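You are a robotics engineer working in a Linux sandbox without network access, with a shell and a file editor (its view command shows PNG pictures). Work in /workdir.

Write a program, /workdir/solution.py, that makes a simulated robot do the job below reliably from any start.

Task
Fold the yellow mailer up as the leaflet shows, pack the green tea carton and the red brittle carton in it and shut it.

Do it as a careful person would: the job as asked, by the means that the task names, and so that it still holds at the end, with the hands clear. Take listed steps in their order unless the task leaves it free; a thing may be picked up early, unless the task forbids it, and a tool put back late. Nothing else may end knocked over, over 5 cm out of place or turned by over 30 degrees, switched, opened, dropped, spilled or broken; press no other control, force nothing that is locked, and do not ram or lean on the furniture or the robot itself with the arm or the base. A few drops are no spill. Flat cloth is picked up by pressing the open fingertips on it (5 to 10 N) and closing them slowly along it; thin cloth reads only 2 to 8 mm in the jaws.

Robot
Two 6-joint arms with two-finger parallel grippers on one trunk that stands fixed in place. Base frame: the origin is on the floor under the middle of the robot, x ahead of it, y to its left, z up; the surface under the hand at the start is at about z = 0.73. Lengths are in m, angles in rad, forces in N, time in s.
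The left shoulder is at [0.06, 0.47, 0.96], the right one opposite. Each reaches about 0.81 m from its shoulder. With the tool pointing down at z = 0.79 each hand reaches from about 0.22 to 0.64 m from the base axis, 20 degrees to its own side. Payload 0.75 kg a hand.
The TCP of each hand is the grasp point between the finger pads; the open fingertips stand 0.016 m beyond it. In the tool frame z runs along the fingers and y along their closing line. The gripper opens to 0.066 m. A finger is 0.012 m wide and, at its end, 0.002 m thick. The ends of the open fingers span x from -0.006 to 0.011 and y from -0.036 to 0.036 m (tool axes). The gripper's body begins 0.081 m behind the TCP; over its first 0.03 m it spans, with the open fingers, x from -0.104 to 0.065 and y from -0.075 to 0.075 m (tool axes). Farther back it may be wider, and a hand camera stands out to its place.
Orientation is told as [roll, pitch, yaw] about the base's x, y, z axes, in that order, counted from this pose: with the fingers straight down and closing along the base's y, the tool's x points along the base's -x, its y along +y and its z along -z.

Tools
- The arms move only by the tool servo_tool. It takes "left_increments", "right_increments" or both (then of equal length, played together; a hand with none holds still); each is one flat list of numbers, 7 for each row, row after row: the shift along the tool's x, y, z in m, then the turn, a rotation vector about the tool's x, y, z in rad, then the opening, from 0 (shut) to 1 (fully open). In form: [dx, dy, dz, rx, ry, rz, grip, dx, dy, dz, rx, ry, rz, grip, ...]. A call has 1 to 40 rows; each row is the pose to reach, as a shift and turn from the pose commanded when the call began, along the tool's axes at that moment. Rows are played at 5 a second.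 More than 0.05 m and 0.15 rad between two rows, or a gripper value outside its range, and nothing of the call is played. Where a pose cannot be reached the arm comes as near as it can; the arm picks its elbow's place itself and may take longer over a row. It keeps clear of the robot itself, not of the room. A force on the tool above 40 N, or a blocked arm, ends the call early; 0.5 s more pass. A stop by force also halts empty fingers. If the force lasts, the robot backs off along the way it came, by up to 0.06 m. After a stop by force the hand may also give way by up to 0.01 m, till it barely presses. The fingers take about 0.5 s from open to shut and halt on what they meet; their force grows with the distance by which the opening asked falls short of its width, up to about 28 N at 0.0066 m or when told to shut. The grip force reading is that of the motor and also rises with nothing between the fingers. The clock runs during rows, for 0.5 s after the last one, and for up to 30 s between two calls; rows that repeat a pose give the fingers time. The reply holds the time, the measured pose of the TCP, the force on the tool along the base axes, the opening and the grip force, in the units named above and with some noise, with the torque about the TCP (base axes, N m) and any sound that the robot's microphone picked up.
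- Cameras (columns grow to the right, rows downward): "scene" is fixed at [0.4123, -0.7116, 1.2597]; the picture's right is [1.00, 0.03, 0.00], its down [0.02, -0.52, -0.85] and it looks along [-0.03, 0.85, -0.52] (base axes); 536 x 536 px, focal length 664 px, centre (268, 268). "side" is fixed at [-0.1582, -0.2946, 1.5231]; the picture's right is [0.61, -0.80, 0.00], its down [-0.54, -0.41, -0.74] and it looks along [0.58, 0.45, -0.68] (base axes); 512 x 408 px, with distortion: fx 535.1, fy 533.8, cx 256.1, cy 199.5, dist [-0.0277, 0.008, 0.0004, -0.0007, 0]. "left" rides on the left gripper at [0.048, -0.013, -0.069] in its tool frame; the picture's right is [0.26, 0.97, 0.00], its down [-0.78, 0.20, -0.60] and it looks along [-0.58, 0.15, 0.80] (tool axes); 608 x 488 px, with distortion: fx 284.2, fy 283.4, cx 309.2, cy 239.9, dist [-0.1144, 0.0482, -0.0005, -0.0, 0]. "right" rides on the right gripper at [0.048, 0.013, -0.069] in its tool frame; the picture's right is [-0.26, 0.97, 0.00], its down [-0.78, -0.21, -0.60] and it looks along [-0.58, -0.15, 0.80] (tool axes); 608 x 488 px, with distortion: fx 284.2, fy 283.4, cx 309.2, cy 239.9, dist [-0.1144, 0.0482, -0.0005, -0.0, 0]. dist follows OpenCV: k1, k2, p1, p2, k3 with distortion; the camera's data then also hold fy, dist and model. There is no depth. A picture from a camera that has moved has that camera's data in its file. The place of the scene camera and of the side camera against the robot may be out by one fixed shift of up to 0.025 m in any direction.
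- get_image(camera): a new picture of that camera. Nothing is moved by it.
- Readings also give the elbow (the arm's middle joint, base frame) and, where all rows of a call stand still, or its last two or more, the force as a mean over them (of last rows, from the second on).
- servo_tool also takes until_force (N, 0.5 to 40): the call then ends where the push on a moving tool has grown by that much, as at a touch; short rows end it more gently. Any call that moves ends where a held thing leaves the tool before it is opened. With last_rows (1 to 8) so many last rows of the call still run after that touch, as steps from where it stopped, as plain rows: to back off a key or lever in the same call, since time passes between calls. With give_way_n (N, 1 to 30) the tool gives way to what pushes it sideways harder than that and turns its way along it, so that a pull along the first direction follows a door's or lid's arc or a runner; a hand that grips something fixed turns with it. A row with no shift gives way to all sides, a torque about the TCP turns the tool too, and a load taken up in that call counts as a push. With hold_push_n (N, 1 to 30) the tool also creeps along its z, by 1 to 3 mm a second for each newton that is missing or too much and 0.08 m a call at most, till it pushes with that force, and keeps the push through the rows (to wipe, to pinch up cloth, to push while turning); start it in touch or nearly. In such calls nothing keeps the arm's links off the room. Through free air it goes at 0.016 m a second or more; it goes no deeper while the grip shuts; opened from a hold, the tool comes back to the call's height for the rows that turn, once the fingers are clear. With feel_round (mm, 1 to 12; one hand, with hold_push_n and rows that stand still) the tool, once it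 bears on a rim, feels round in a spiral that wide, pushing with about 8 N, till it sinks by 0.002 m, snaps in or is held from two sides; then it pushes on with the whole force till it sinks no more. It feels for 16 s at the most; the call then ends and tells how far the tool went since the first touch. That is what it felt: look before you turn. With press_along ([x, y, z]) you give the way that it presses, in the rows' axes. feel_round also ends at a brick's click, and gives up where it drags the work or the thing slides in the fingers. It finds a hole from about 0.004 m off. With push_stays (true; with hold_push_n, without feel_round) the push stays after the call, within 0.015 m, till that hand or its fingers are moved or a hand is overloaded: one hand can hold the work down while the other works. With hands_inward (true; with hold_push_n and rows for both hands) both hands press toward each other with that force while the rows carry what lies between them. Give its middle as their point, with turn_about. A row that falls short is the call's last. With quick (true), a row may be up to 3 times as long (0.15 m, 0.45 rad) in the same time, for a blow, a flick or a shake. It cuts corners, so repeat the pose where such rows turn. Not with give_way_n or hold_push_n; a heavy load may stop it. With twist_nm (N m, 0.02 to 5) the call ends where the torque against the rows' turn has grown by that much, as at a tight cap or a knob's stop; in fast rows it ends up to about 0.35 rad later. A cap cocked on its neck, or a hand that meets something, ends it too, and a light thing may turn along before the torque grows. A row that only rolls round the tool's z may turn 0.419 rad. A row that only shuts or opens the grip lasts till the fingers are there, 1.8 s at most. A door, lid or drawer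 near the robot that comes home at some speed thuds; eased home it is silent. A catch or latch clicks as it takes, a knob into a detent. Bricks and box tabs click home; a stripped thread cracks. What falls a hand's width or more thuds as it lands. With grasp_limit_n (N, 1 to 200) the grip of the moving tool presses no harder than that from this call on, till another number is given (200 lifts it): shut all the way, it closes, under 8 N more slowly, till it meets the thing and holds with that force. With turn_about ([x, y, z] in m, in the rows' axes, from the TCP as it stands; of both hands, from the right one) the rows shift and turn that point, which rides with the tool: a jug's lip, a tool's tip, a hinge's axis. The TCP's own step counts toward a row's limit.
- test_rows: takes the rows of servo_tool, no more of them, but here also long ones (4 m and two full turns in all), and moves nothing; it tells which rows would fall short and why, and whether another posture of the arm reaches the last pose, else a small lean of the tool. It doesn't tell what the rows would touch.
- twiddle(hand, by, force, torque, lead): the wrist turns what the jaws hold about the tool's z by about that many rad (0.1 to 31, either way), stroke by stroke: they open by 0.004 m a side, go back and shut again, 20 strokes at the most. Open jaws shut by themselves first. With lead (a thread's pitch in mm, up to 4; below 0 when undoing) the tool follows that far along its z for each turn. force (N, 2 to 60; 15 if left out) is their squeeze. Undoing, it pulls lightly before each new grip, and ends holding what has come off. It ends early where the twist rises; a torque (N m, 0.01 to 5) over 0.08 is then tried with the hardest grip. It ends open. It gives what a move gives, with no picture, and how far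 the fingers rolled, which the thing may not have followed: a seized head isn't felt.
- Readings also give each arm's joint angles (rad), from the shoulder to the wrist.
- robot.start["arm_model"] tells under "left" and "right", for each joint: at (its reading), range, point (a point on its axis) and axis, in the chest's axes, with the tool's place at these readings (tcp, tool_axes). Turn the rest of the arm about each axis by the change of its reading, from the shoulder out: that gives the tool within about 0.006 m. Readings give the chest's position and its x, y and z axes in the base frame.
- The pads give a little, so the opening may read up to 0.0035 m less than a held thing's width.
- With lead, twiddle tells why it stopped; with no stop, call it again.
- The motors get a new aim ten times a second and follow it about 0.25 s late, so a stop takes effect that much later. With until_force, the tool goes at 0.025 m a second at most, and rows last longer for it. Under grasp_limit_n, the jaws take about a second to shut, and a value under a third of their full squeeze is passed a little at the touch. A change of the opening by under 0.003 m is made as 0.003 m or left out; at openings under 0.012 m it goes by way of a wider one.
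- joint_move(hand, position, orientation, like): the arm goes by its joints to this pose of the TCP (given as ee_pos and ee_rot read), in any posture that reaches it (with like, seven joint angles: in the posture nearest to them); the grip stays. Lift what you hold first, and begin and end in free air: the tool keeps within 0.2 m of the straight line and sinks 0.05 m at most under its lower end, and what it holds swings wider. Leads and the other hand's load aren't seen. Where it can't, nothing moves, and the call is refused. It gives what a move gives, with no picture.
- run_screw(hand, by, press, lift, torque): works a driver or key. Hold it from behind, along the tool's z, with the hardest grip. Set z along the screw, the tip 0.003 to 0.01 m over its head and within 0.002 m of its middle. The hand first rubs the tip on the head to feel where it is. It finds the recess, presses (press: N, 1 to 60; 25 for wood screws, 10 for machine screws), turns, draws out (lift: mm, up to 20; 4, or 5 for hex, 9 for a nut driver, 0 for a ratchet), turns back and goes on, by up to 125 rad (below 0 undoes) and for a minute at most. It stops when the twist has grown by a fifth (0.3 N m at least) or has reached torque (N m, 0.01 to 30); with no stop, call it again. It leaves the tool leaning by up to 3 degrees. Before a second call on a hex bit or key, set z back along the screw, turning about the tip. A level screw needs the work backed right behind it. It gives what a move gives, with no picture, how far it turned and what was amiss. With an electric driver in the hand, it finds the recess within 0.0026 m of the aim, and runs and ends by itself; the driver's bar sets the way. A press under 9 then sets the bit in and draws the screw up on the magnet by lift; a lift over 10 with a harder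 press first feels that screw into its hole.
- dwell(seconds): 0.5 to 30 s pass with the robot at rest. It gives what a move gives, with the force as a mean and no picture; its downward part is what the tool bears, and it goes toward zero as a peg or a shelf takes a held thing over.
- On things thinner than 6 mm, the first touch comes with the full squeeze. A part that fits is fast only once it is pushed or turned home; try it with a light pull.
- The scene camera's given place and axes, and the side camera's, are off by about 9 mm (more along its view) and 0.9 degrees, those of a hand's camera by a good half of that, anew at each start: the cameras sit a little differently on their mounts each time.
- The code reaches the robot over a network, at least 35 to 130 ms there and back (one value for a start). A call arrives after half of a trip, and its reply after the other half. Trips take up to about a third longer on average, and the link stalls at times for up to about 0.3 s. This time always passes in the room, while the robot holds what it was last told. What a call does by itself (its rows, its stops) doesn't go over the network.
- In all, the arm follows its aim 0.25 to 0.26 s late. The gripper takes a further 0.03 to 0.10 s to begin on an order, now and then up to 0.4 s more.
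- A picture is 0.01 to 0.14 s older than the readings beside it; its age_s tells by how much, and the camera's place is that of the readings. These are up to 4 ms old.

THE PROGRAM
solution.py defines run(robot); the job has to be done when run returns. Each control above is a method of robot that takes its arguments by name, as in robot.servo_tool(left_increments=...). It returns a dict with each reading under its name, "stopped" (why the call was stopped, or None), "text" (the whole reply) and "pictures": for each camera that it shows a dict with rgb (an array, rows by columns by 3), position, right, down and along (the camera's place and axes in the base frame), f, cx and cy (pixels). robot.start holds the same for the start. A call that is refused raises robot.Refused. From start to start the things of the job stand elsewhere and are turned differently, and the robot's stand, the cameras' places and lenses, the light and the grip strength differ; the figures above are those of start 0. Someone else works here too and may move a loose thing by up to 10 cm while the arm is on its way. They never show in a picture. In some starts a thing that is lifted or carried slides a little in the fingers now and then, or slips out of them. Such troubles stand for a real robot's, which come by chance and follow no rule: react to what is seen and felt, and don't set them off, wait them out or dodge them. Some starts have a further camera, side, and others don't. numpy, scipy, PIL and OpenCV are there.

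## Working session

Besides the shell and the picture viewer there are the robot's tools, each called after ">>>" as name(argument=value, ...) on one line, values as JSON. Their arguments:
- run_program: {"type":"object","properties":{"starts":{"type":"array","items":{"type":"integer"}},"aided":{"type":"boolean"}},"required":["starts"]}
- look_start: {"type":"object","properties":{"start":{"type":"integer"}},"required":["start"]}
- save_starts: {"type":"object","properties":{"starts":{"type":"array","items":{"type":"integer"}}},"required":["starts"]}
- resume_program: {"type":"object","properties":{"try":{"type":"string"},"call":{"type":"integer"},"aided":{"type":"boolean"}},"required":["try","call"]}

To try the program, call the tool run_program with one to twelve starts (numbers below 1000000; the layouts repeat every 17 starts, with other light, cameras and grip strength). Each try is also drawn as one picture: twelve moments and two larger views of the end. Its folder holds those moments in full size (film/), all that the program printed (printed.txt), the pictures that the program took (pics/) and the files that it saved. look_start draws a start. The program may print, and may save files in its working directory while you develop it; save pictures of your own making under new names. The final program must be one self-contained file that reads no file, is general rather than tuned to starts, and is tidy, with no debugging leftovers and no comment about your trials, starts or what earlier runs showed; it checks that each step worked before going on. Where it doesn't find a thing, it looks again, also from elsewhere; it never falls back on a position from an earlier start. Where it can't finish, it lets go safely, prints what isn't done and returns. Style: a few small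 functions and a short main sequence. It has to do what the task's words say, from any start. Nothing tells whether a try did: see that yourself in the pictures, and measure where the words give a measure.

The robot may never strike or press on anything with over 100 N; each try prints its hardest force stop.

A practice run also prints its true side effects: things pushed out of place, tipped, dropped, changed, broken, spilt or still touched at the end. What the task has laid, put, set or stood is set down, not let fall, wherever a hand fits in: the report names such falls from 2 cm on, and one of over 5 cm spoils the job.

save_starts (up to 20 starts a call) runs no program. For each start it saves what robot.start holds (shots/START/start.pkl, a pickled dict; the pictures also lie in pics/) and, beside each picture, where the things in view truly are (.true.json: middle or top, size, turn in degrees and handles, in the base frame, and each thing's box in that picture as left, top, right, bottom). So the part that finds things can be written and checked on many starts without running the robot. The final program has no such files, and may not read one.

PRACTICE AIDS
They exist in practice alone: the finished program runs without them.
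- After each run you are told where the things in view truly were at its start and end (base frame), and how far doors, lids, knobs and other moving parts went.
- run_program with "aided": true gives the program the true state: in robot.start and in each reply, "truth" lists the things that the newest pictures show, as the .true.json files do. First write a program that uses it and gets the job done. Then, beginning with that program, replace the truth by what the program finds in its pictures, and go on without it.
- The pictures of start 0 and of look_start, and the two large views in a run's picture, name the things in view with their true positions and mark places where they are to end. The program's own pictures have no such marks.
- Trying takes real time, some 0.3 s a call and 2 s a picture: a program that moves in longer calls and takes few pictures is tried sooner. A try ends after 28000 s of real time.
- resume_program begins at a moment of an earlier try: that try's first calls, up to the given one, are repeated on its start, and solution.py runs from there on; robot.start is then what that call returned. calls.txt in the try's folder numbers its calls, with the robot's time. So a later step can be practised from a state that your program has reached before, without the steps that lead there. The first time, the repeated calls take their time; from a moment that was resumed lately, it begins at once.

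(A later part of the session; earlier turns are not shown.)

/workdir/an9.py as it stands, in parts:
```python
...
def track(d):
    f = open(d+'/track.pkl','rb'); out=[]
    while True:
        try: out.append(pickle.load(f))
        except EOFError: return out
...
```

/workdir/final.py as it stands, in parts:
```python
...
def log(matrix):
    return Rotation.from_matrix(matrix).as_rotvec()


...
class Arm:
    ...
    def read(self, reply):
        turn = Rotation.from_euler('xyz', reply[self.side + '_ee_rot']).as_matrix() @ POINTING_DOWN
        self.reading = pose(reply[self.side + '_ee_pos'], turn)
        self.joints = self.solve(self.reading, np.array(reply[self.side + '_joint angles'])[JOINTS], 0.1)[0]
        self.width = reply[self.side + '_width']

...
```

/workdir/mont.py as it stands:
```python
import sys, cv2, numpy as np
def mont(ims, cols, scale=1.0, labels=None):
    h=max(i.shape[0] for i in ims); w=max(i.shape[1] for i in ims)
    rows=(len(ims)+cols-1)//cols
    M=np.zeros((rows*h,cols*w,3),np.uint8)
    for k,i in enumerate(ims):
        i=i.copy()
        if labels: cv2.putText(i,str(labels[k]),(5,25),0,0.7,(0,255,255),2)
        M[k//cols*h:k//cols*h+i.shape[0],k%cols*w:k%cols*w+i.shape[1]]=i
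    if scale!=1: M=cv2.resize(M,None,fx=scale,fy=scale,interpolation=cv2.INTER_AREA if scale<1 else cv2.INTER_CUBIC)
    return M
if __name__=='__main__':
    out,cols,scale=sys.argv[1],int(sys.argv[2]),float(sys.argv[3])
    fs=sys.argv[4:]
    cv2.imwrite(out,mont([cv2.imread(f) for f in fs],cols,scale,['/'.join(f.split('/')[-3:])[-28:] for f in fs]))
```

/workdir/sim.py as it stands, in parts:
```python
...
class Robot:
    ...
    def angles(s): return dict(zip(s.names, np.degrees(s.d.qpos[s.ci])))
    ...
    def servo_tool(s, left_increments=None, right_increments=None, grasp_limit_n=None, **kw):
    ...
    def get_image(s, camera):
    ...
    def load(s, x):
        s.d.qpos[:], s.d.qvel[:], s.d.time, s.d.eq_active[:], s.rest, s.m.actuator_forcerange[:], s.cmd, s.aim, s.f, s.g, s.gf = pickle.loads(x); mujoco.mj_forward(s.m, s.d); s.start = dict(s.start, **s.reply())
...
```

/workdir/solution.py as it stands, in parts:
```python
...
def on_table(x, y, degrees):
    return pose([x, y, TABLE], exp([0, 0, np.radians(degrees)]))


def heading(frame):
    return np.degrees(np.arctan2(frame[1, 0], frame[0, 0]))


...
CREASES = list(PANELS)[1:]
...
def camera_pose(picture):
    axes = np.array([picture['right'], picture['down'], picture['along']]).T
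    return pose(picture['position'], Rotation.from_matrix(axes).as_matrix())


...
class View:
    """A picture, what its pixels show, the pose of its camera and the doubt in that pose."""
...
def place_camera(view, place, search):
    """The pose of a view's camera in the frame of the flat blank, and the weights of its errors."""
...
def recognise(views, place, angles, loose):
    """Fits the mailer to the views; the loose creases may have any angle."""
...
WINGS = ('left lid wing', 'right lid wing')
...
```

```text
truly, parts that move: yellow mailer right front ear turns from 90 (shut) to 0 (open) degrees: -0 at the start, -30.7 to 147.7 on the way, 89.5 at the end; yellow mailer right wall top turns from 90 (shut) to 0 (open) degrees: 0 at the start, -0.5 to 93.8 on the way, 93.8 at the end; yellow mailer right inner wall turns from 90 (shut) to 0 (open) degrees: 0 at the start, 0 to 109.3 on the way, 85.6 at the end; yellow mailer right outer wall turns from 90 (shut) to 0 (open) degrees: -0 at the start, -0 to 90.4 on the way, 89.6 at the end; yellow mailer right back ear turns from 90 (shut) to 0 (open) degrees: 0 at the start, -3.8 to 159 on the way, 89.5 at the end; yellow mailer front wall turns from 90 (shut) to 0 (open) degrees: 0 at the start, 0 to 147.8 on the way, 89.2 at the end; yellow mailer left inner wall turns from 90 (shut) to 0 (open) degrees: 0 at the start, 0 to 108.9 on the way, 84.8 at the end; yellow mailer back wall turns from 90 (shut) to 0 (open) degrees: -0 at the start, -0 to 137.3 on the way, 91.2 at the end
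Trouble: the red brittle carton is not in the fingers.
The mailer is folded, packed and shut.

start 122: the program ran to its end; ended at 677 s after 333 calls; force stops 0; side effects: none; picture: runs/060_start122/film.png
truly, at the start (base frame, m): yellow mailer middle [0.303, 0.122, 0.731], turned -88.0 degrees; green tea carton middle [0.513, 0.45, 0.739], turned 78.0 degrees; yellow mailer inside top [0.307, 0.123, 0.733], turned -88.0 degrees; red brittle carton middle [0.407, -0.177, 0.738], turned 84.0 degrees; yellow mailer right wall top middle [0.308, -0.039, 0.731], turned to 0.0 degrees (shut 90.0, open 0.0); yellow mailer right inner wall middle [0.309, -0.075, 0.731], turned to 0.0 degrees (shut 90.0, open 0.0); yellow mailer right outer wall middle [0.307, -0.004, 0.731], turned to -0.0 degrees (shut 90.0, open 0.0); yellow mailer right back ear middle [0.394, 0.01, 0.731], turned to 0.0 degrees (shut 90.0, open 0.0); yellow mailer right front ear middle [0.219, 0.005, 0.731], turned to -0.0 degrees (shut 90.0, open 0.0); yellow mailer right lid wing middle [0.483, 0.022, 0.731], turned to 0.0 degrees (shut 90.0, open 0.0); yellow mailer back wall middle [0.392, 0.125, 0.731], turned to -0.0 degrees (shut 90.0, open 0.0); yellow mailer left inner wall middle [0.296, 0.319, 0.731], turned to 0.0 degrees (shut 90.0, open 0.0); yellow mailer left wall top middle [0.297, 0.284, 0.731], turned to 0.0 degrees (shut 90.0, open 0.0); yellow mailer front wall middle [0.214, 0.12, 0.731], turned to 0.0 degrees (shut 90.0, open 0.0); yellow mailer left back ear middle [0.387, 0.24, 0.731], turned to 0.0 degrees (shut 90.0, open 0.0); yellow mailer lid middle [0.479, 0.128, 0.731], turned to -0.0 degrees (shut 90.0, open 0.0)
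truly, at the end (base frame, m): yellow mailer right wall top middle [0.369, -0.065, 0.796], turned to 93.2 degrees (shut 90.0, open 0.0); yellow mailer left wall top middle [0.363, 0.115, 0.796], turned to 93.8 degrees (shut 90.0, open 0.0); yellow mailer right outer wall middle [0.369, -0.069, 0.764], turned to 89.6 degrees (shut 90.0, open 0.0); yellow mailer right lid wing middle [0.369, -0.057, 0.77], turned to 89.1 degrees (shut 90.0, open 0.0); yellow mailer left outer wall middle [0.363, 0.118, 0.764], turned to 89.6 degrees (shut 90.0, open 0.0); yellow mailer left lid wing middle [0.364, 0.107, 0.77], turned to 89.0 degrees (shut 90.0, open 0.0); yellow mailer right inner wall middle [0.368, -0.061, 0.764], turned to 86.2 degrees (shut 90.0, open 0.0); yellow mailer left inner wall middle [0.363, 0.111, 0.764], turned to 85.5 degrees (shut 90.0, open 0.0); banded mug middle [0.389, -0.324, 0.77], turned -174.0 degrees; banded cup middle [0.282, -0.324, 0.762], turned -174.0 degrees; yellow mailer lid middle [0.366, 0.025, 0.794], turned to 91.0 degrees (shut 90.0, open 0.0); yellow mailer tuck flap middle [0.312, 0.023, 0.763], turned to 88.6 degrees (shut 90.0, open 0.0); yellow mailer front wall middle [0.309, 0.023, 0.764], turned to 89.2 degrees (shut 90.0, open 0.0); yellow mailer back wall middle [0.422, 0.027, 0.764], turned to 91.2 degrees (shut 90.0, open 0.0); brass spoon middle [0.49, -0.32, 0.744], turned -90.0 degrees; cup tray middle [0.34, -0.37, 0.738], turned -90.0 degrees
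truly, parts that move: yellow mailer right wall top turns from 90 (shut) to 0 (open) degrees: 0 at the start, -0.5 to 93.2 on the way, 93.2 at the end; yellow mailer right inner wall turns from 90 (shut) to 0 (open) degrees: 0 at the start, 0 to 110.4 on the way, 86.2 at the end; yellow mailer right outer wall turns from 90 (shut) to 0 (open) degrees: -0 at the start, -0 to 90.4 on the way, 89.6 at the end; yellow mailer right back ear turns from 90 (shut) to 0 (open) degrees: 0 at the start, -9.9 to 156.8 on the way, 89.5 at the end; yellow mailer right front ear turns from 90 (shut) to 0 (open) degrees: -0 at the start, -38.9 to 147.9 on the way, 89.5 at the end; yellow mailer right lid wing turns from 90 (shut) to 0 (open) degrees: 0 at the start, -19.8 to 96.5 on the way, 89.1 at the end; yellow mailer back wall turns from 90 (shut) to 0 (open) degrees: -0 at the start, -0 to 141 on the way, 91.2 at the end; yellow mailer left inner wall turns from 90 (shut) to 0 (open) degrees: 0 at the start, 0 to 109.7 on the way, 85.5 at the end
The mailer is folded, packed and shut.
```

```bash
cd /workdir && ls runs/060_start113 runs/060_start113/film; ls runs/060_start113/pics | tail -70 | tr '\n' ' '; tail -75 runs/060_start113/calls.txt | cut -c1-170
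```

```text
runs/060_start113:
calls.txt
film
film.png
pics
printed.txt
solution.py

runs/060_start113/film:
00_0s.png
01_55s.png
02_102s.png
03_212s.png
04_354s.png
05_439s.png
06_478s.png
07_534s.png
08_573s.png
09_646s.png
10_716s.png
11_765s.png
330_side.json 330_side.png 332_right.json 332_right.png 339_right.json 339_right.png 342_left.json 342_left.png 343_right.json 343_right.png 344_scene.json 344_scene.png 345_side.json 345_side.png 349_left.json 349_left.png 350_right.json 350_right.png 351_scene.json 351_scene.png 352_side.json 352_side.png 358_left.json 358_left.png 359_right.json 359_right.png 360_scene.json 360_scene.png 361_side.json 361_side.png 365_right.json 365_right.png 366_left.json 366_left.png 367_scene.json 367_scene.png 368_side.json 368_side.png 388_left.json 388_left.png 389_right.json 389_right.png 390_scene.json 390_scene.png 391_side.json 391_side.png 400_left.json 400_left.png 401_right.json 401_right.png 402_scene.json 402_scene.png 403_side.json 403_side.png 412_left.json 412_left.png 413_right.json 413_right.png 414_scene.json 414_scene.png 415_side.json 415_side.png 424_left.json 424_left.png 425_right.json 425_right.png 426_scene.json 426_scene.png 427_side.json 427_side.png 329 627.5 s get_image
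330 627.7 s get_image
331 633.5 s servo_tool
332 641.8 s servo_tool
333 645.7 s servo_tool
334 645.8 s get_image
335 646.0 s get_image
336 646.1 s get_image
337 646.2 s get_image
338 652.8 s servo_tool
339 654.8 s servo_tool
340 664.0 s servo_tool
341 667.3 s servo_tool
342 669.9 s servo_tool
343 673.3 s servo_tool
344 675.6 s servo_tool
345 677.0 s servo_tool
346 679.1 s servo_tool
347 681.1 s servo_tool
348 682.6 s servo_tool
349 684.2 s servo_tool
350 685.5 s servo_tool
351 686.5 s servo_tool
352 687.4 s joint_move
353 693.4 s servo_tool
354 694.3 s joint_move
355 698.9 s servo_tool
356 699.0 s get_image
357 699.2 s get_image
358 699.5 s get_image
359 699.7 s get_image
360 706.3 s servo_tool
361 707.6 s servo_tool
362 708.7 s servo_tool
363 710.2 s servo_tool
364 711.4 s servo_tool
365 712.6 s servo_tool
366 714.1 s servo_tool
367 715.5 s servo_tool
368 715.6 s get_image
369 715.8 s get_image
370 716.0 s get_image
371 716.1 s get_image
372 723.3 s servo_tool
373 724.6 s servo_tool
374 725.6 s servo_tool
375 727.0 s servo_tool
376 728.2 s servo_tool
377 729.5 s servo_tool
378 730.9 s servo_tool
379 732.6 s servo_tool
380 732.7 s get_image
381 732.9 s get_image
382 733.0 s get_image
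383 733.2 s get_image
384 740.5 s servo_tool
385 741.7 s servo_tool
386 742.8 s servo_tool
387 744.2 s servo_tool
388 745.4 s servo_tool
389 746.6 s servo_tool
390 748.1 s servo_tool
391 749.5 s servo_tool
392 749.6 s get_image
393 749.8 s get_image
394 750.0 s get_image
395 750.1 s get_image
396 755.4 s servo_tool
397 756.7 s servo_tool
398 757.8 s servo_tool
399 759.2 s servo_tool
400 760.5 s servo_tool
401 761.7 s servo_tool
402 763.1 s servo_tool
403 764.6 s servo_tool
```

View /workdir/runs/060_start113/film.png

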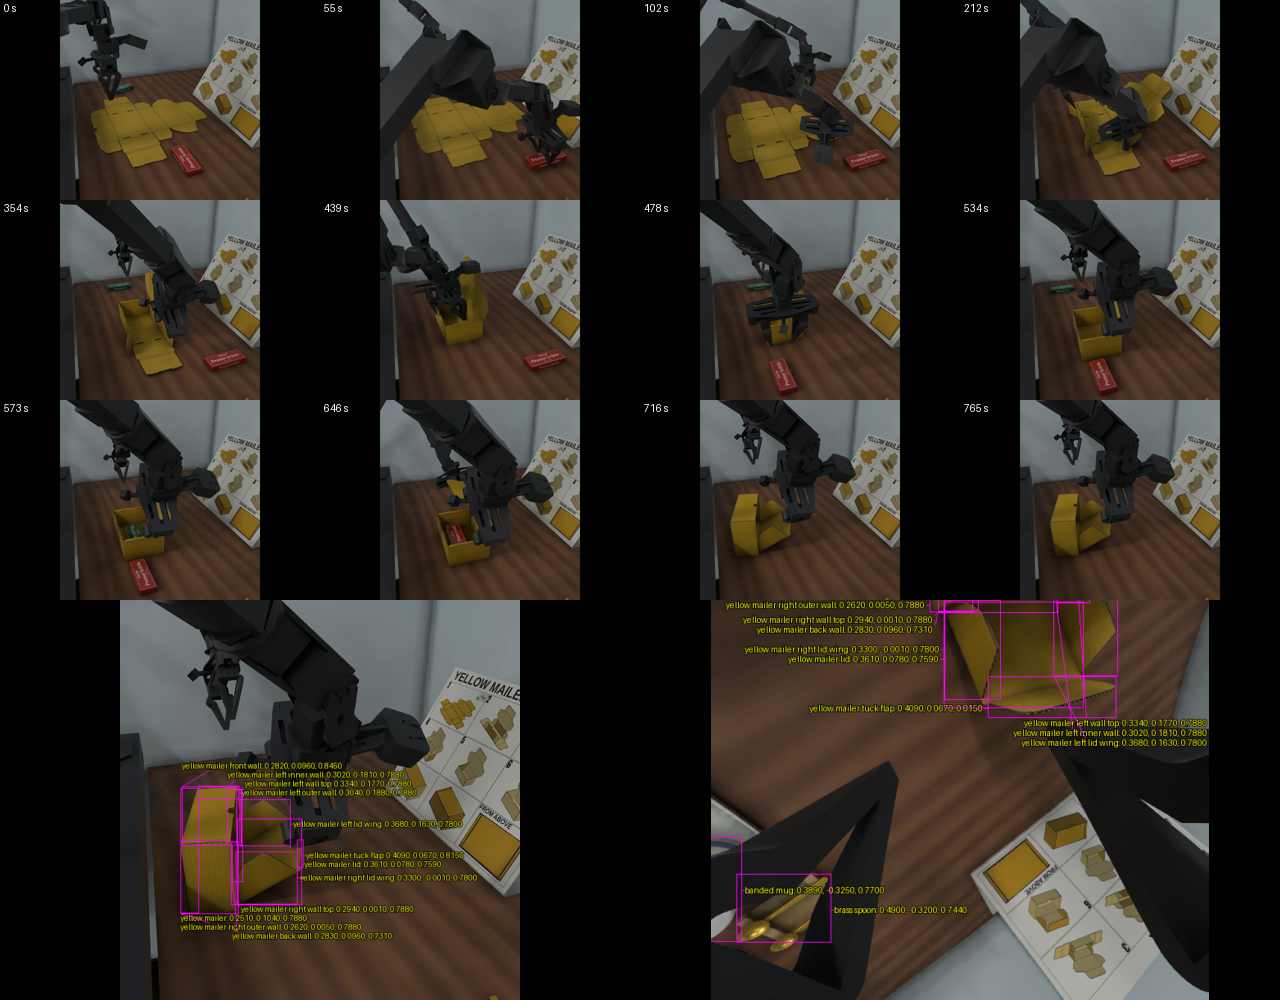

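```bash
cd /workdir && ./lg 057_start91 12 12 | head -24 | cut -c1-220; cat an15.py; python3 mont.py v/a.png 4 0.62 runs/060_start113/pics/{365_right,366_left,367_scene,368_side,388_left,389_right,390_scene,391_side}.png
```

```text
## 12 shut the lid
305 t562 side pinch err 2,-1,-2 w2 F -6,4,5 | 364,25 -1 | LLW -0.3
306 t570 lid down err 1,2,1 w2 F 3,-1,-1 | 367,25 0 tilt 2 | BW 91 lid 77 LWT 96 LIW 83 LLW -15 RWT 93 RLW -20
307 t574 lid up err -1,0,1 w2 F -6,1,4 | 358,30 -4 tilt 1 | lid 12 LLW 3.2 RLW -8.0
311   SEE 179 0.70 360,32,-4 moved -5,6,-3 vs 2,2,0 RWT 91 RLW -1(-8)
312 t582 pinched err 2,4,2 w2 F -3,-4,3 | 360,30 -4 tilt 1 | RIW 87 RLW -1.5
313 t583 handed err -1,1,-1 w46 F 7,-4,-6 | 361,30 -4 tilt 1 | 
314 t592 pinched err 1,0,0 w2 F -6,7,0 | 360,29 -4 | 
315 t596 twist err -1,1,-1 w2 F -3,6,1 | 356,31 -5 | LLW 68 RLW 66
316 t598 cocked err 3,8,-4 w6 F -2,11,0 | 362,38 -7 | lid 14 TF 58 LLW 97 RLW 84
316 t598 cocked err 2,-3,1 w6 F -5,-11,3 | 362,38 -7 | 
TEXT 317 ['stopped in row 11 (left hand): the held thing left the tool']
318 t602 low err -3,-3,-1 w0 F -2,2,-4 | 352,43 -2 | lid 33 LLW 86 RWT 95 RLW 86
319 t604 wings free err -9,-18,4 w18 F 1,-16,-5 | 314,42 -8 tilt 3 | 
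TEXT 320 ["stopped in row 3 (right hand): the force on the tool passed its limit at 44 N (hand on the robot's body)"]
Trouble: stopped in row 3 (right hand): the force on the tool passed its limit at 44 N (hand on the robot's body).
320 t606 TROUBLE  | 303,33 -10 | lid 28 LLW 83 RLW 83
     anchored left 0,0,1,-4,-1,1
     anchored right 0,-1,0,-3,-2,0
334   SEE 227 0.75 364,-68,6 moved 4,-100,9 vs 2,3,0 lid 19 TF 46 LWT 96 LLW 53 RWT 95 RLW 47
339   SEE 240 0.74 363,-69,6 moved -1,-2,0 vs 1,2,0 lid 24(20) LIW 85
341 t641 hug err 2,-1,1 w0 F -1,8,4 | 364,-72 6 | BW? 89 lid? 20 TF? 46 LLW 56 RLW 54
341 t641 hug err 4,0,2 w0 F -2,-9,5 | 364,-72 6 | 
346   SEE 189 0.68 363,26,0 moved -1,0,0 vs 0,2,0 lid 23(20)
import sys,pickle,numpy as np
np.set_printoptions(precision=3,suppress=True,linewidth=200)
f=open(sys.argv[1]+'/track.pkl','rb'); a,b=int(sys.argv[2]),int(sys.argv[3])
while 1:
    try: n,t,st,d=pickle.load(f)
    except EOFError: break
    if a<=n<=b:
        print(n,round(t,1),st)
        for h,v in d.items(): print('   ',h[0],np.array(v['ee_pos']),np.array(v['ee_rot']).round(2),v['contact_force'],v['moment'],v['width'],np.array(v['joint angles']).round(2), ((np.array(v['joint angles'])[[0,1,3,4,5,6]]+v['offsets']-v['goal'])*1000).round())
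```

View /workdir/v/a.png

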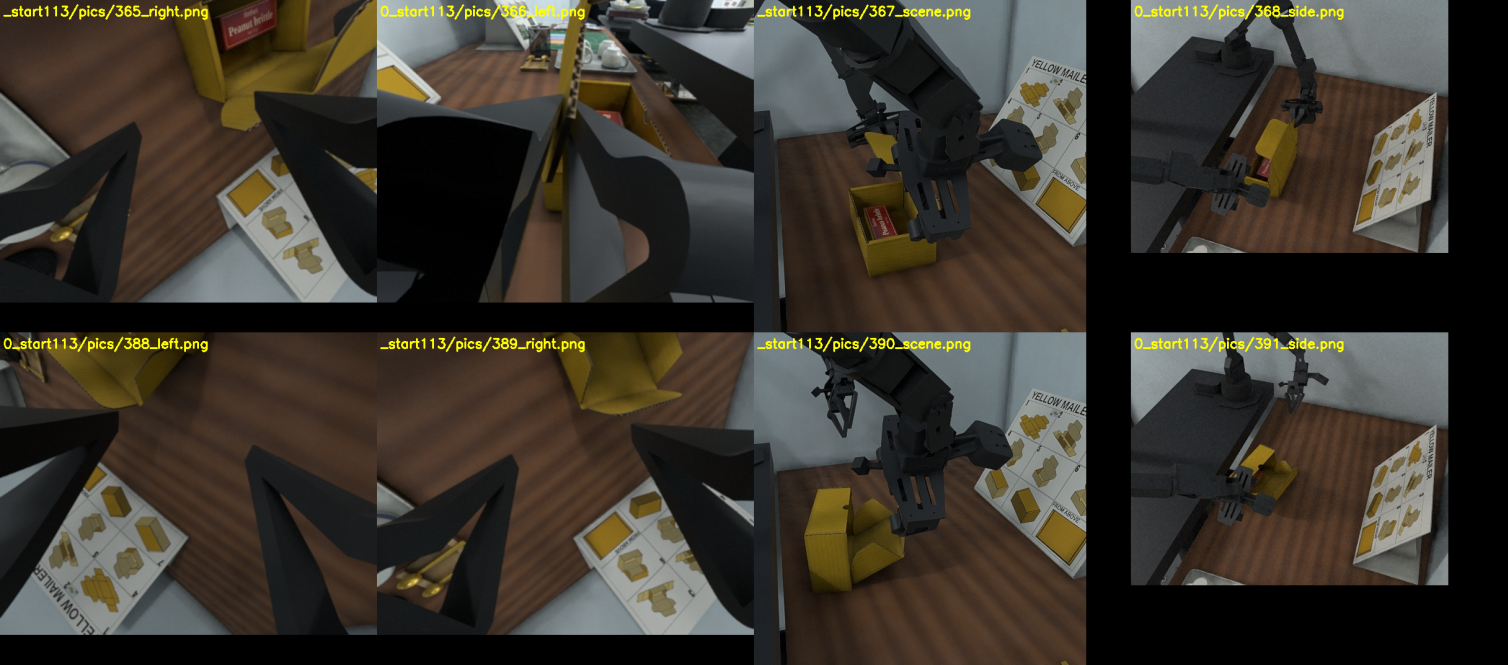

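```bash
cd /workdir && python3 an15.py runs/057_start91 316 320; echo; python3 an15.py runs/059_start109 347 351; echo;  python3 an15.py runs/059_start106 285 289
```

```text
316 598.2 None
    l [0.354 0.112 0.856] [-0.14 -0.67 -0.25] [-2.2, 10.9, 0.2] [0.04, 0.04, 0.07] 0.0064 [ 1.03  0.3   0.    2.08 -1.17  0.38  1.77] [-14.   1.   6.   3.   6.   1.]
    r [ 0.35  -0.045  0.862] [ 0.18 -0.7   0.02] [-5.2, -11.1, 3.2] [-0.05, -0.01, -0.18] 0.006 [ 1.17  0.46  0.    1.8  -1.02  0.63  1.85] [-4. -4.  5. -6.  4.  2.]
317 601.4 stopped in row 11 (left hand): the held thing left the tool; the commanded pose is now the measured one
    l [0.324 0.105 0.819] [ 0.06 -1.14 -0.44] [-1.0, -0.7, 1.0] [-0.05, 0.08, -0.03] 0.0 [ 1.26  0.55  0.    2.23 -2.08  0.94  2.77] [  7.   1.   5. -11.   5.   6.]
    r [ 0.324 -0.033  0.831] [ 0.18 -1.2   0.05] [1.3, 0.5, 0.8] [-0.14, 0.16, 0.01] 0.0056 [ 1.36  0.68  0.    1.88 -1.75  1.01  2.6 ] [ -6.  -4.  -0. -22.   3.   7.]
318 602.2 None
    l [0.324 0.103 0.818] [ 0.06 -1.13 -0.45] [-1.9, 2.4, -4.1] [-0.03, -0.05, 0.03] 0.0 [ 1.26  0.55  0.    2.23 -2.08  0.93  2.76] [ 7.  1.  1. -9. -3. -3.]
    r [ 0.323 -0.033  0.828] [ 0.15 -1.18  0.09] [0.5, -6.8, 4.9] [0.01, -0.13, -0.11] 0.0056 [ 1.36  0.69  0.    1.88 -1.74  1.    2.58] [ -3.  -0.  -5.  -6.  -4. -12.]
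319 604.4 None
    l [0.285 0.109 0.829] [ 0.17 -1.2  -0.56] [0.8, -15.7, -4.8] [0.23, 0.09, -0.28] 0.0176 [ 1.4   0.54  0.    2.29 -1.99  1.05  2.77] [ 25.  -7.  -8. -40. -11.   6.]
    r [ 0.281 -0.039  0.833] [ 0.06 -1.25  0.17] [3.6, 16.5, -4.6] [-0.23, 0.18, 0.09] 0.0208 [ 1.48  0.69  0.    1.92 -1.68  1.13  2.6 ] [ 15.   5.  -6. -25. -12.   4.]
320 605.5 stopped in row 3 (right hand): the force on the tool passed its limit at 44 N (the readings are from after the stop) (hand on the robot's body); the commanded pose is now the measured one
    l [0.27  0.111 0.846] [ 0.1  -1.23 -0.58] [0.8, 5.1, 3.0] [-0.03, -0.11, -0.02] 0.0192 [ 1.42  0.48  0.    2.37 -2.08  1.07  2.83] [ 171.  210. -326.   47.  -19.  -65.]
    r [ 0.278 -0.047  0.852] [ 0.17 -1.27  0.12] [0.0, -5.5, 3.3] [0.05, 0.13, 0.09] 0.0236 [ 1.48  0.61  0.    2.02 -1.77  1.12  2.66] [  62.  227. -361.    6.  -15. -101.]

347 679.4 None
    l [0.361 0.113 0.859] [-0.09 -0.69 -0.22] [0.9, 1.1, -0.7] [0.03, -0.11, 0.04] 0.0046 [ 1.04  0.32  0.    2.05 -1.13  0.46  1.76] [ -4.   3.   6. -11.  -1.   7.]
    r [ 0.36  -0.058  0.857] [ 0.17 -0.64  0.05] [1.6, 2.4, 0.2] [-0.24, -0.06, -0.1] 0.0046 [ 1.11  0.45  0.    1.81 -0.92  0.58  1.72] [-2.  4. -3. -6.  5.  1.]
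348 682.3 None
    l [0.333 0.108 0.823] [ 0.09 -1.15 -0.38] [1.1, -1.0, 2.3] [0.12, 0.17, 0.14] 0.0053 [ 1.26  0.56  0.    2.18 -1.97  0.96  2.71] [ 1.  0.  4. -4.  1.  2.]
    r [ 0.339 -0.062  0.818] [ 0.06 -1.13  0.13] [0.5, 0.6, 4.3] [-0.05, 0.13, -0.14] 0.0053 [ 1.3   0.66  0.    1.94 -1.72  0.96  2.57] [ -1.   0.   1. -14.   6.  11.]
349 684.5 None
    l [0.3   0.118 0.828] [ 0.17 -1.21 -0.44] [1.4, -3.0, 0.3] [0.09, 0.04, -0.15] 0.0196 [ 1.38  0.56  0.    2.24 -1.89  1.09  2.74] [2. 1. 7. 3. 1. 5.]
    r [ 0.304 -0.072  0.818] [-0.05 -1.18  0.21] [2.3, 5.7, -6.2] [-0.06, 0.06, 0.13] 0.0196 [ 1.4   0.67  0.    1.98 -1.66  1.08  2.59] [ 2. 10. -0.  7.  1. -2.]
350 686.2 None
    l [0.301 0.225 0.869] [ 0.14 -1.22 -0.42] [0.2, -4.6, -5.3] [0.07, -0.12, 0.04] 0.0192 [ 1.27  0.28  0.    2.64 -2.06  1.11  2.89] [ 6.  5. -0.  2.  8. 12.]
    r [ 0.303 -0.179  0.863] [-0.02 -1.19  0.19] [-0.6, 5.3, -5.3] [-0.08, -0.09, -0.1] 0.0196 [ 1.34  0.37  0.    2.42 -1.81  1.08  2.76] [ 8.  3. -2.  1.  4.  3.]

285 574.7 None
    l [0.367 0.114 0.86 ] [-0.14 -0.68 -0.09] [-2.8, 10.6, 1.6] [-0.01, -0.04, 0.07] 0.0061 [ 1.04  0.33  0.    2.02 -1.1   0.49  1.82] [-10.  -2.   5.  13.   6. -12.]
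    r [ 0.363 -0.052  0.857] [ 0.17 -0.66  0.11] [-3.3, -10.5, 2.6] [-0.06, 0.01, -0.06] 0.0071 [ 1.1   0.45  0.    1.81 -0.95  0.53  1.68] [-11.   0.   1.   5.   7. -11.]
286 578.2 None
    l [0.344 0.107 0.828] [-0.03 -1.18 -0.2 ] [2.3, 2.3, 2.9] [0.05, -0.01, 0.13] 0.0058 [ 1.25  0.58  0.    2.14 -1.92  0.99  2.73] [-7.  1.  2.  5.  5. -6.]
    r [ 0.341 -0.05   0.821] [ 0.06 -1.15  0.21] [-1.8, -8.7, 5.4] [-0.07, 0.15, -0.15] 0.0099 [ 1.29  0.66  0.    1.94 -1.82  0.93  2.58] [-8.  1. -3. -5.  1.  3.]
287 580.4 None
    l [0.308 0.121 0.835] [ 0.09 -1.24 -0.28] [2.2, -3.1, -1.7] [0.04, 0.11, -0.13] 0.0197 [ 1.37  0.57  0.    2.21 -1.82  1.12  2.74] [-3. -4.  1.  4.  1.  3.]
    r [ 0.305 -0.069  0.825] [-0.1  -1.2   0.32] [1.9, 5.7, -6.0] [-0.09, 0.08, 0.18] 0.0197 [ 1.4   0.65  0.    2.01 -1.74  1.06  2.59] [-0. -0.  0.  2. -2.  0.]
288 582.0 None
    l [0.307 0.226 0.875] [ 0.08 -1.24 -0.29] [-0.2, -5.4, -5.9] [0.04, -0.1, 0.06] 0.0197 [ 1.28  0.29  0.    2.61 -1.98  1.13  2.88] [ 1. -1. -6.  1.  2. -1.]
    r [ 0.305 -0.179  0.866] [-0.09 -1.2   0.31] [0.2, 4.7, -4.8] [0.01, -0.07, -0.08] 0.0197 [ 1.32  0.35  0.    2.45 -1.89  1.07  2.76] [-0. -3.  2. -4.  0.  6.]
```

```bash
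cd /workdir && ls runs/060_start113/pics | head -12 | tr '\n' ' '; cat runs/060_start113/pics/365_right.json | head -c 700; echo; cat > /tmp/st.py <<'E'
import glob,re,pickle,numpy as np
for d in sorted(glob.glob('runs/05[679]_start*')):
    L=open(d+'/log.txt').read().split('\n')
    T={}
    f=open(d+'/track.pkl','rb')
    while 1:
        try: n,t,st,x=pickle.load(f); T[n]=(st,x)
        except EOFError: break
    for i,l in enumerate(L):
        if ' wings free ' in l:
            n=int(l.split()[0]); see=[m for m in L[:i] if 'SEE' in m][-1].split()[4]
            a=T[n][1]; b=T[n+1][1] if n+1 in T else a
            print(d[5:],see,'L',(np.array(a['left']['ee_pos'])*1000).round().astype(int),'%.2f'%a['left']['ee_rot'][1],'R',(np.array(a['right']['ee_pos'])*1000).round().astype(int),'%.2f'%a['right']['ee_rot'][1],'Fy %.0f %.0f'%(a['left']['contact_force'][1],a['right']['contact_force'][1]),'Fx %.0f %.0f'%(a['left']['contact_force'][0],a['right']['contact_force'][0]), l.split('|')[1], 'next', [m for m in L[i:] if 'SEE' in m][0].split()[6])
E
python3 /tmp/st.py
```

```text
000_left.json 000_left.png 000_right.json 000_right.png 000_scene.json 000_scene.png 000_side.json 000_side.png 001_scene.json 001_scene.png 002_side.json 002_side.png {"position": [0.3147, -0.1908, 0.9871], "right": [0.3915, 0.7397, 0.5473], "down": [0.6922, -0.6286, 0.3544], "along": [0.6063, 0.2401, -0.7582], "f": 284.2, "cx": 309.2, "cy": 239.9, "fy": 283.4, "dist": [-0.1144, 0.0482, -0.0005, -0.0, 0], "model": "radial", "age_s": 0.03}
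056_start68 365,28,0 L [284  92 832] -1.23 R [304 -67 830] -1.22 Fy -4 6 Fx 2 1  365,30 -1  next 1,0,-1
056_start69 367,32,-1 L [306 131 824] -1.18 R [310 -82 821] -1.16 Fy -4 4 Fx 2 1  371,32 -1  next 2,3,1
056_start70 368,27,-2 L [311 126 829] -1.21 R [297 -61 826] -1.21 Fy -3 6 Fx 2 1  368,28 -4  next 0,2,-1
056_start72 362,30,-2 L [306 127 833] -1.23 R [295 -62 826] -1.20 Fy -4 7 Fx 2 2  363,35 -2  next 1,2,0
056_start73 369,25,0 L [311 128 826] -1.19 R [308 -78 827] -1.20 Fy -2 6 Fx 2 2  372,24 0  next 4,2,0
056_start74 369,25,-1 L [302 115 827] -1.19 R [301 -59 833] -1.24 Fy -4 5 Fx 1 1  369,23 -1  next 3,-1,0
056_start75 367,31,-1 L [303 116 830] -1.22 R [306 -72 822] -1.18 Fy -3 6 Fx 2 2  372,34 -2  next 3,1,-1
056_start77 368,29,-1 L [303 114 837] -1.25 R [310 -73 829] -1.21 Fy -4 6 Fx 1 2  368,32 0  next 3,2,0
056_start80 367,31,-2 L [290 110 822] -1.18 R [306 -57 842] -1.29 Fy -5 5 Fx 2 1  367,25 -5  next 2,1,-2
056_start81 369,29,-1 L [318 144 822] -1.18 R [306 -67 823] -1.18 Fy -4 6 Fx 1 1  377,32 1  next 1,5,2
057_start71 368,28,-3 L [321 140 830] -1.22 R [298 -61 828] -1.21 Fy -3 6 Fx 2 2  370,28 -2  next 2,2,1
057_start83 369,28,-2 L [318 124 842] -1.28 R [295 -58 828] -1.22 Fy -3 6 Fx 2 1  367,32 -1  next 1,2,0
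057_start84 363,29,-1 L [300 109 828] -1.21 R [296 -60 819] -1.17 Fy -3 7 Fx 1 2  372,33 -1  next 3,0,0
057_start85 365,29,-2 L [286  95 834] -1.23 R [303 -62 831] -1.23 Fy -3 6 Fx 1 1  365,32 -3  next 1,0,-1
057_start89 369,27,0 L [309 121 833] -1.23 R [307 -69 825] -1.19 Fy -4 6 Fx 3 2  370,29 -1  next 3,-1,-2
057_start91 360,32,-4 L [285 109 829] -1.20 R [281 -39 833] -1.25 Fy -16 16 Fx 1 4  314,42 -8 tilt 3  next 4,-100,9
057_start91 363,26,0 L [294 114 827] -1.19 R [299 -60 833] -1.24 Fy -4 6 Fx 2 1  366,25 -1  next 3,2,0
057_start93 367,30,0 L [304 116 834] -1.24 R [307 -63 836] -1.25 Fy -4 6 Fx 2 2  366,29 0  next 2,0,0
057_start94 364,30,-3 L [304 118 835] -1.25 R [301 -72 827] -1.21 Fy -3 7 Fx 1 2  363,32 -4  next 2,1,-1
057_start95 366,31,-2 L [319 156 825] -1.19 R [298 -55 836] -1.25 Fy -4 6 Fx 2 1  365,26 -1  next 1,5,1
057_start96 366,30,-3 L [315 136 825] -1.19 R [304 -75 821] -1.17 Fy -4 7 Fx 2 1  373,32 -3  next 3,2,0
057_start98 370,27,-1 L [321 142 824] -1.19 R [305 -68 824] -1.18 Fy -4 6 Fx 3 2  378,29 -1  next 3,3,1
057_start99 369,27,-1 L [310 120 832] -1.23 R [311 -77 830] -1.21 Fy -4 6 Fx 2 2  370,28 -2  next 4,0,-1
059_start100 366,30,-4 L [320 128 841] -1.28 R [291 -53 829] -1.22 Fy -4 5 Fx 3 1  364,32 -3  next 1,-1,0
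059_start102 366,30,-1 L [287  96 832] -1.23 R [303 -62 830] -1.23 Fy -4 6 Fx 2 2  369,32 -1  next 2,0,1
059_start105 366,28,-1 L [317 140 830] -1.21 R [302 -62 827] -1.21 Fy -4 5 Fx 1 2  368,30 0  next 2,2,0
059_start106 367,28,1 L [308 121 835] -1.24 R [305 -69 825] -1.20 Fy -3 6 Fx 2 2  369,31 1  next 3,0,0
059_start108 357,28,0 L [290 117 826] -1.19 R [292 -57 831] -1.24 Fy -3 6 Fx 1 2  361,26 0  next 4,0,0
059_start109 367,31,-1 L [300 118 828] -1.21 R [304 -72 818] -1.18 Fy -3 6 Fx 1 2  361,39 4  next -11,32,1
059_start110 367,30,0 L [302 115 835] -1.25 R [304 -63 834] -1.25 Fy -5 7 Fx 1 2  370,25 -2  next 6,-4,-2
059_start86 367,31,-2 L [309 131 824] -1.18 R [307 -82 820] -1.15 Fy -5 7 Fx 2 1  374,28 -2  next 3,-2,0
059_start87 364,31,-2 L [306 131 830] -1.20 R [295 -58 826] -1.21 Fy -5 6 Fx 2 1  366,34 -2  next 3,2,0
059_start90 367,28,-2 L [313 134 826] -1.19 R [305 -74 828] -1.20 Fy -4 6 Fx 3 2  371,25 -2  next 3,1,0
059_start92 367,32,-3 L [305 120 830] -1.21 R [303 -68 822] -1.18 Fy -4 5 Fx 2 1  372,33 -4  next 3,-1,-1
059_start97 367,27,0 L [288 102 824] -1.19 R [310 -63 841] -1.28 Fy -4 6 Fx 2 3  369,21 -1  next 4,2,0
```

```bash
cd /workdir && cat > /tmp/m113.py <<'E'
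import sys,json,numpy as np,cv2
sys.path.insert(0,'/workdir')
from solution import *
D='runs/060_start113/pics/'
def pic(n):
    p=json.load(open(D+n+'.json')); p['rgb']=cv2.imread(D+n+'.png')[...,::-1]; return p
place=on_table(.36,.16,3)
fixed={}
for c in ('scene','side'):
    p=pic('000_'+c); v=View(p,camera_pose(p),(.015,.015)); fixed[c]=place@place_camera(v,place,True)[0]
A=dict.fromkeys(CREASES,90.); A.update({'lid':0,'tuck flap':55,'left lid wing':0,'right lid wing':0})
for n,lid,tf in (((344,345),0,0),((351,352),0,0),((360,361),0,55),((367,368),12,55)):
    V=[View(pic(f'{k}_{c}'),fixed[c],(.001,.001)) for k,c in zip(n,('scene','side'))]
    f=recognise(V,on_table(.364,.026,0),{**A,'lid':lid,'tuck flap':tf},())
    print(n,round(f.score),(f.place[:2,3]*1000).round(),round(heading(f.place),1),{k:round(f.angles[k]) for k in ('lid','back wall','tuck flap')+WINGS})
E
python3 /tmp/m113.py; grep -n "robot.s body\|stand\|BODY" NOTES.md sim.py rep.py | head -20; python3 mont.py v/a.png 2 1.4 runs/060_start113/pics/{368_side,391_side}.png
```

```text
(344, 345) 76 [373.  53.] 1.2 {'lid': -1, 'back wall': 88, 'tuck flap': 0, 'left lid wing': 0, 'right lid wing': 0}
(351, 352) 80 [368.  29.] 0.2 {'lid': 0, 'back wall': 89, 'tuck flap': 0, 'left lid wing': 0, 'right lid wing': 0}
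(360, 361) 119 [372.  31.] -0.2 {'lid': 1, 'back wall': 90, 'tuck flap': 60, 'left lid wing': -1, 'right lid wing': 0}
(367, 368) 76 [372.  31.] -0.9 {'lid': 15, 'back wall': 89, 'tuck flap': 60, 'left lid wing': 0, 'right lid wing': 0}
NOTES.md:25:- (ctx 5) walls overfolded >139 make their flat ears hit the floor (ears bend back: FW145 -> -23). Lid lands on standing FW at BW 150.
```

View /workdir/v/a.png

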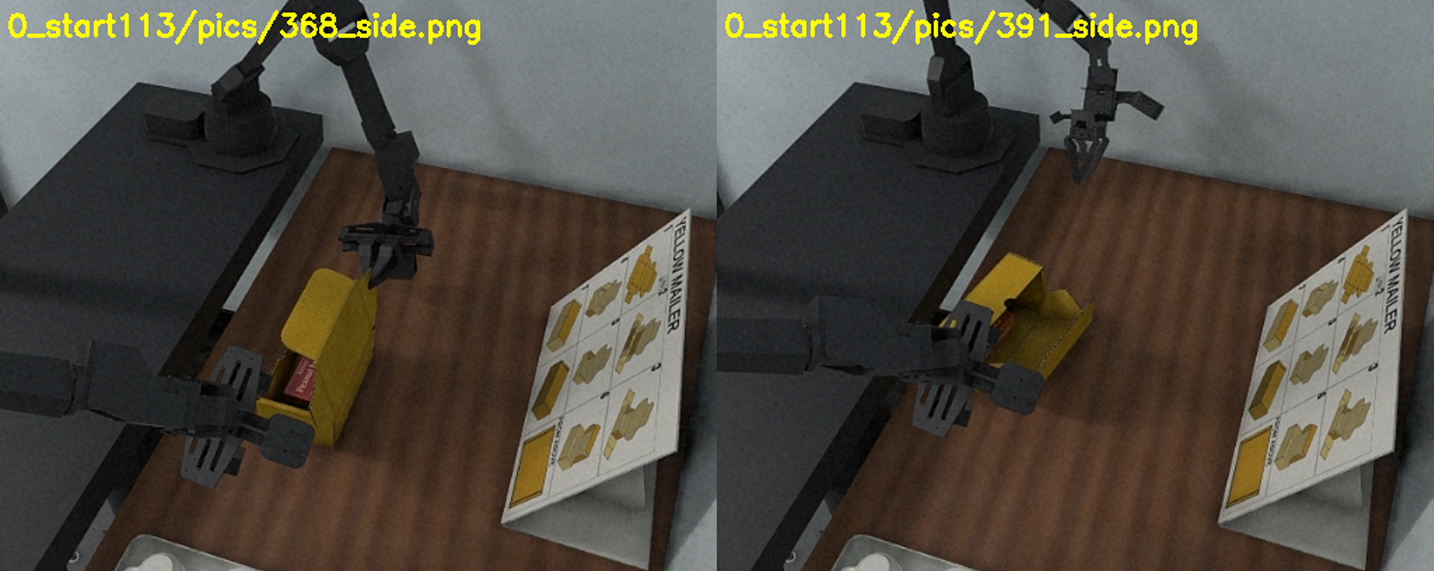

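```bash
cd /workdir && cp solution.py bak/final060.py && cat > solution.py <<'E'
import numpy as np
from scipy.spatial.transform import Rotation
def show(r, label):
    print(label, r['t'], r['stopped'], [l for l in r['text'].split('\n') if l and not l.startswith(('t:', 'left_', 'right_', 'chest', 'left joints', 'right joints'))])
    for s in ('left', 'right'): print('  ', s, r[s+'_ee_pos'], r[s+'_ee_rot'], r[s+'_contact_force'], r[s+'_moment'], r[s+'_width'], r[s+'_joint angles'])
def look(robot, cams):
    K = {}
    for c in cams:
        for t in robot.get_image(camera=c).get('truth', []): K[t['name']] = t
    print('   ', {n.replace('yellow mailer', 'm'): (t.get('now') if 'now' in t else (t['centre'], t['yaw'], t['tilt'])) for n, t in K.items() if n == 'yellow mailer' or 'lid' in n or 'tuck' in n or 'back wall' in n})
def run(robot):
    r = robot.start; show(r, 'start')
    look(robot, ('left', 'right', 'scene', 'side'))
    for dy, dz in ((12, 2), (13, 2), (25, 4), (20, 11), (20, 11), (20, 11)):
        inc = {}
        for s, sign in (('left', 1), ('right', -1)):
            R = Rotation.from_euler('xyz', r[s+'_ee_rot']).as_matrix() @ np.diag([-1., 1, -1])
            inc[s+'_increments'] = [float(v) for v in R.T @ [0, sign*dy/1000, dz/1000]] + [0, 0, 0, .3]
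        r = robot.servo_tool(**inc); show(r, f'step {dy}')
        look(robot, ('scene', 'side'))
        if r['stopped']: break
E
```

```text
(no output)
```

>>> resume_program(try="060_start113", call=344, aided=true)

```text
start 113: the program ran to its end; ended at 682 s after 16 calls; force stops 1, the hardest at 41 N; side effects: gift box right dust is still touched; gift box left dust is still touched; picture: runs/061_start113/film.png
truly, at the start (base frame, m): yellow mailer middle [0.36, 0.16, 0.731], turned -87.0 degrees; green tea carton middle [0.399, 0.466, 0.739], turned -153.0 degrees; yellow mailer inside top [0.364, 0.16, 0.733], turned -87.0 degrees; red brittle carton middle [0.463, -0.096, 0.738], turned 91.0 degrees; yellow mailer right front ear middle [0.278, 0.041, 0.731], turned to -0.0 degrees (shut 90.0, open 0.0); yellow mailer right outer wall middle [0.366, 0.034, 0.731], turned to -0.0 degrees (shut 90.0, open 0.0); yellow mailer right wall top middle [0.368, -0.002, 0.731], turned to 0.0 degrees (shut 90.0, open 0.0); yellow mailer right inner wall middle [0.37, -0.037, 0.731], turned to 0.0 degrees (shut 90.0, open 0.0); yellow mailer front wall middle [0.271, 0.155, 0.731], turned to 0.0 degrees (shut 90.0, open 0.0); yellow mailer right back ear middle [0.453, 0.049, 0.731], turned to 0.0 degrees (shut 90.0, open 0.0); yellow mailer back wall middle [0.449, 0.164, 0.731], turned to -0.0 degrees (shut 90.0, open 0.0); yellow mailer left front ear middle [0.267, 0.27, 0.731], turned to -0.0 degrees (shut 90.0, open 0.0); yellow mailer right lid wing middle [0.542, 0.063, 0.731], turned to 0.0 degrees (shut 90.0, open 0.0); yellow mailer left wall top middle [0.352, 0.322, 0.731], turned to 0.0 degrees (shut 90.0,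 open 0.0); yellow mailer left inner wall middle [0.35, 0.357, 0.731], turned to 0.0 degrees (shut 90.0, open 0.0); yellow mailer left outer wall middle [0.354, 0.286, 0.731], turned to -0.0 degrees (shut 90.0, open 0.0)
truly, at the end (base frame, m): yellow mailer middle [0.28, 0.028, 0.749], turned -92.0 degrees; red brittle carton middle [0.295, 0.03, 0.775], turned 87.0 degrees; yellow mailer left lid wing middle [0.314, 0.11, 0.836], turned to 87.4 degrees (shut 90.0, open 0.0); yellow mailer right lid wing middle [0.307, -0.056, 0.836], turned to 87.5 degrees (shut 90.0, open 0.0); yellow mailer left wall top middle [0.304, 0.117, 0.811], turned to 94.3 degrees (shut 90.0, open 0.0); yellow mailer right wall top middle [0.296, -0.063, 0.811], turned to 93.5 degrees (shut 90.0, open 0.0); yellow mailer left front ear middle [0.263, 0.119, 0.789], turned to 89.5 degrees (shut 90.0, open 0.0); yellow mailer right front ear middle [0.256, -0.061, 0.789], turned to 89.5 degrees (shut 90.0, open 0.0); yellow mailer left outer wall middle [0.294, 0.121, 0.78], turned to 89.5 degrees (shut 90.0, open 0.0); yellow mailer left inner wall middle [0.293, 0.114, 0.78], turned to 85.0 degrees (shut 90.0, open 0.0); yellow mailer right outer wall middle [0.286, -0.066, 0.78], turned to 89.5 degrees (shut 90.0, open 0.0); yellow mailer right inner wall middle [0.286, -0.059, 0.78], turned to 85.9 degrees (shut 90.0, open 0.0); yellow mailer tuck flap middle [0.285, 0.028, 0.902], turned to 55.0 degrees (shut 90.0, open 0.0); yellow mailer lid middle [0.333, 0.026, 0.844], turned to 39.6 degrees (shut 90.0, open 0.0); yellow mailer front wall middle [0.236, 0.03, 0.798], turned to 89.5 degrees (shut 90.0, open 0.0); yellow mailer back wall middle [0.343, 0.025, 0.763], turned to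 90.3 degrees (shut 90.0, open 0.0)
truly, parts that move: yellow mailer right front ear turns from 90 (shut) to 0 (open) degrees: -0 at the start, -53.5 to 147.9 on the way, 89.5 at the end; yellow mailer right outer wall turns from 90 (shut) to 0 (open) degrees: -0 at the start, -0 to 90.4 on the way, 89.5 at the end; yellow mailer right wall top turns from 90 (shut) to 0 (open) degrees: 0 at the start, -0.5 to 93.5 on the way, 93.5 at the end; yellow mailer right inner wall turns from 90 (shut) to 0 (open) degrees: 0 at the start, 0 to 107 on the way, 85.9 at the end; yellow mailer front wall turns from 90 (shut) to 0 (open) degrees: 0 at the start, 0 to 153.6 on the way, 89.5 at the end; yellow mailer right back ear turns from 90 (shut) to 0 (open) degrees: 0 at the start, -10.6 to 157.7 on the way, 89.5 at the end; yellow mailer back wall turns from 90 (shut) to 0 (open) degrees: -0 at the start, -0 to 141.3 on the way, 90.3 at the end; yellow mailer left front ear turns from 90 (shut) to 0 (open) degrees: -0 at the start, -53.5 to 152.1 on the way, 89.5 at the end
6.6] [-0.09, 0.17, 0.12] 0.0201 [1.393, 0.651, 0.0, 1.983, -1.635, 1.072, 2.608]
    {'m': ([0.352, 0.029, 0.733], -91.0, 2), 'm left lid wing': 87.9, 'm right lid wing': 87.9, 'm tuck flap': 55.0, 'm lid': 42.3, 'm back wall': 90.3}
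step 12 677.2 None []
   left [0.3074, 0.1281, 0.8303] [0.077, -1.203, -0.319] [1.9, -14.1, -5.8] [0.06, 0.21, 0.03] 0.0213 [1.353, 0.546, 0.0, 2.262, -1.883, 1.077, 2.77]
   right [0.3022, -0.0782, 0.8279] [0.079, -1.182, 0.08] [0.3, 13.9, -6.7] [-0.1, -0.06, -0.03] 0.0213 [1.407, 0.628, 0.0, 2.021, -1.669, 1.075, 2.641]
    {'m': ([0.342, 0.028, 0.737], -91.0, 4), 'm left lid wing': 87.8, 'm right lid wing': 87.8, 'm tuck flap': 55.0, 'm lid': 42.3, 'm back wall': 90.3}
step 13 678.9 None []
   left [0.3003, 0.1294, 0.8371] [0.037, -1.213, -0.319] [2.4, -21.2, -5.7] [-0.01, 0.25, 0.02] 0.0228 [1.365, 0.517, 0.0, 2.302, -1.923, 1.08, 2.803]
   right [0.2956, -0.0799, 0.8357] [0.115, -1.19, 0.08] [0.9, 21.4, -6.6] [0.02, -0.09, -0.09] 0.0228 [1.419, 0.593, 0.0, 2.065, -1.703, 1.072, 2.669]
    {'m': ([0.329, 0.027, 0.742], -91.0, 8), 'm left lid wing': 87.7, 'm right lid wing': 87.7, 'm tuck flap': 55.0, 'm lid': 42.2, 'm back wall': 90.3}
step 25 680.0 None []
   left [0.2885, 0.1299, 0.8488] [-0.032, -1.236, -0.323] [1.4, -36.3, -3.6] [-0.08, 0.26, 0.11] 0.0255 [1.386, 0.469, 0.0, 2.367, -1.995, 1.091, 2.857]
   right [0.2828, -0.0831, 0.8485] [0.175, -1.204, 0.086] [1.7, 36.4, -6.2] [0.02, -0.25, -0.21] 0.0255 [1.445, 0.538, 0.0, 2.14, -1.761, 1.07, 2.717]
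    {'m': ([0.315, 0.025, 0.756], -91.0, 7), 'm left lid wing': 87.5, 'm right lid wing': 87.6, 'm tuck flap': 55.0, 'm lid': 42.1, 'm back wall': 90.3}
step 20 681.2 stopped in row 1 (right hand): the force on the tool passed its limit at 41 N (the readings are from after the stop); the commanded pose is now the measured one ['stops so far: 1, the hardest at 41 N', 'stopped in row 1 (right hand): the force on the tool passed its limit at 41 N (the readings are from after the stop); the commanded pose is now the measured one']
   left [0.2804, 0.1274, 0.8567] [-0.056, -1.243, -0.339] [-2.3, 4.2, 3.5] [-0.06, -0.04, -0.03] 0.0201 [1.401, 0.438, 0.0, 2.391, -2.019, 1.091, 2.864]
   right [0.2784, -0.082, 0.8576] [0.219, -1.211, 0.07] [-0.6, -4.3, 4.7] [0.07, 0.1, -0.01] 0.035 [1.452, 0.506, 0.0, 2.164, -1.785, 1.068, 2.73]
    {'m': ([0.28, 0.029, 0.749], -93.0, 18), 'm left lid wing': 87.4, 'm right lid wing': 87.5, 'm tuck flap': 55.0, 'm lid': 39.6, 'm back wall': 90.3}
```

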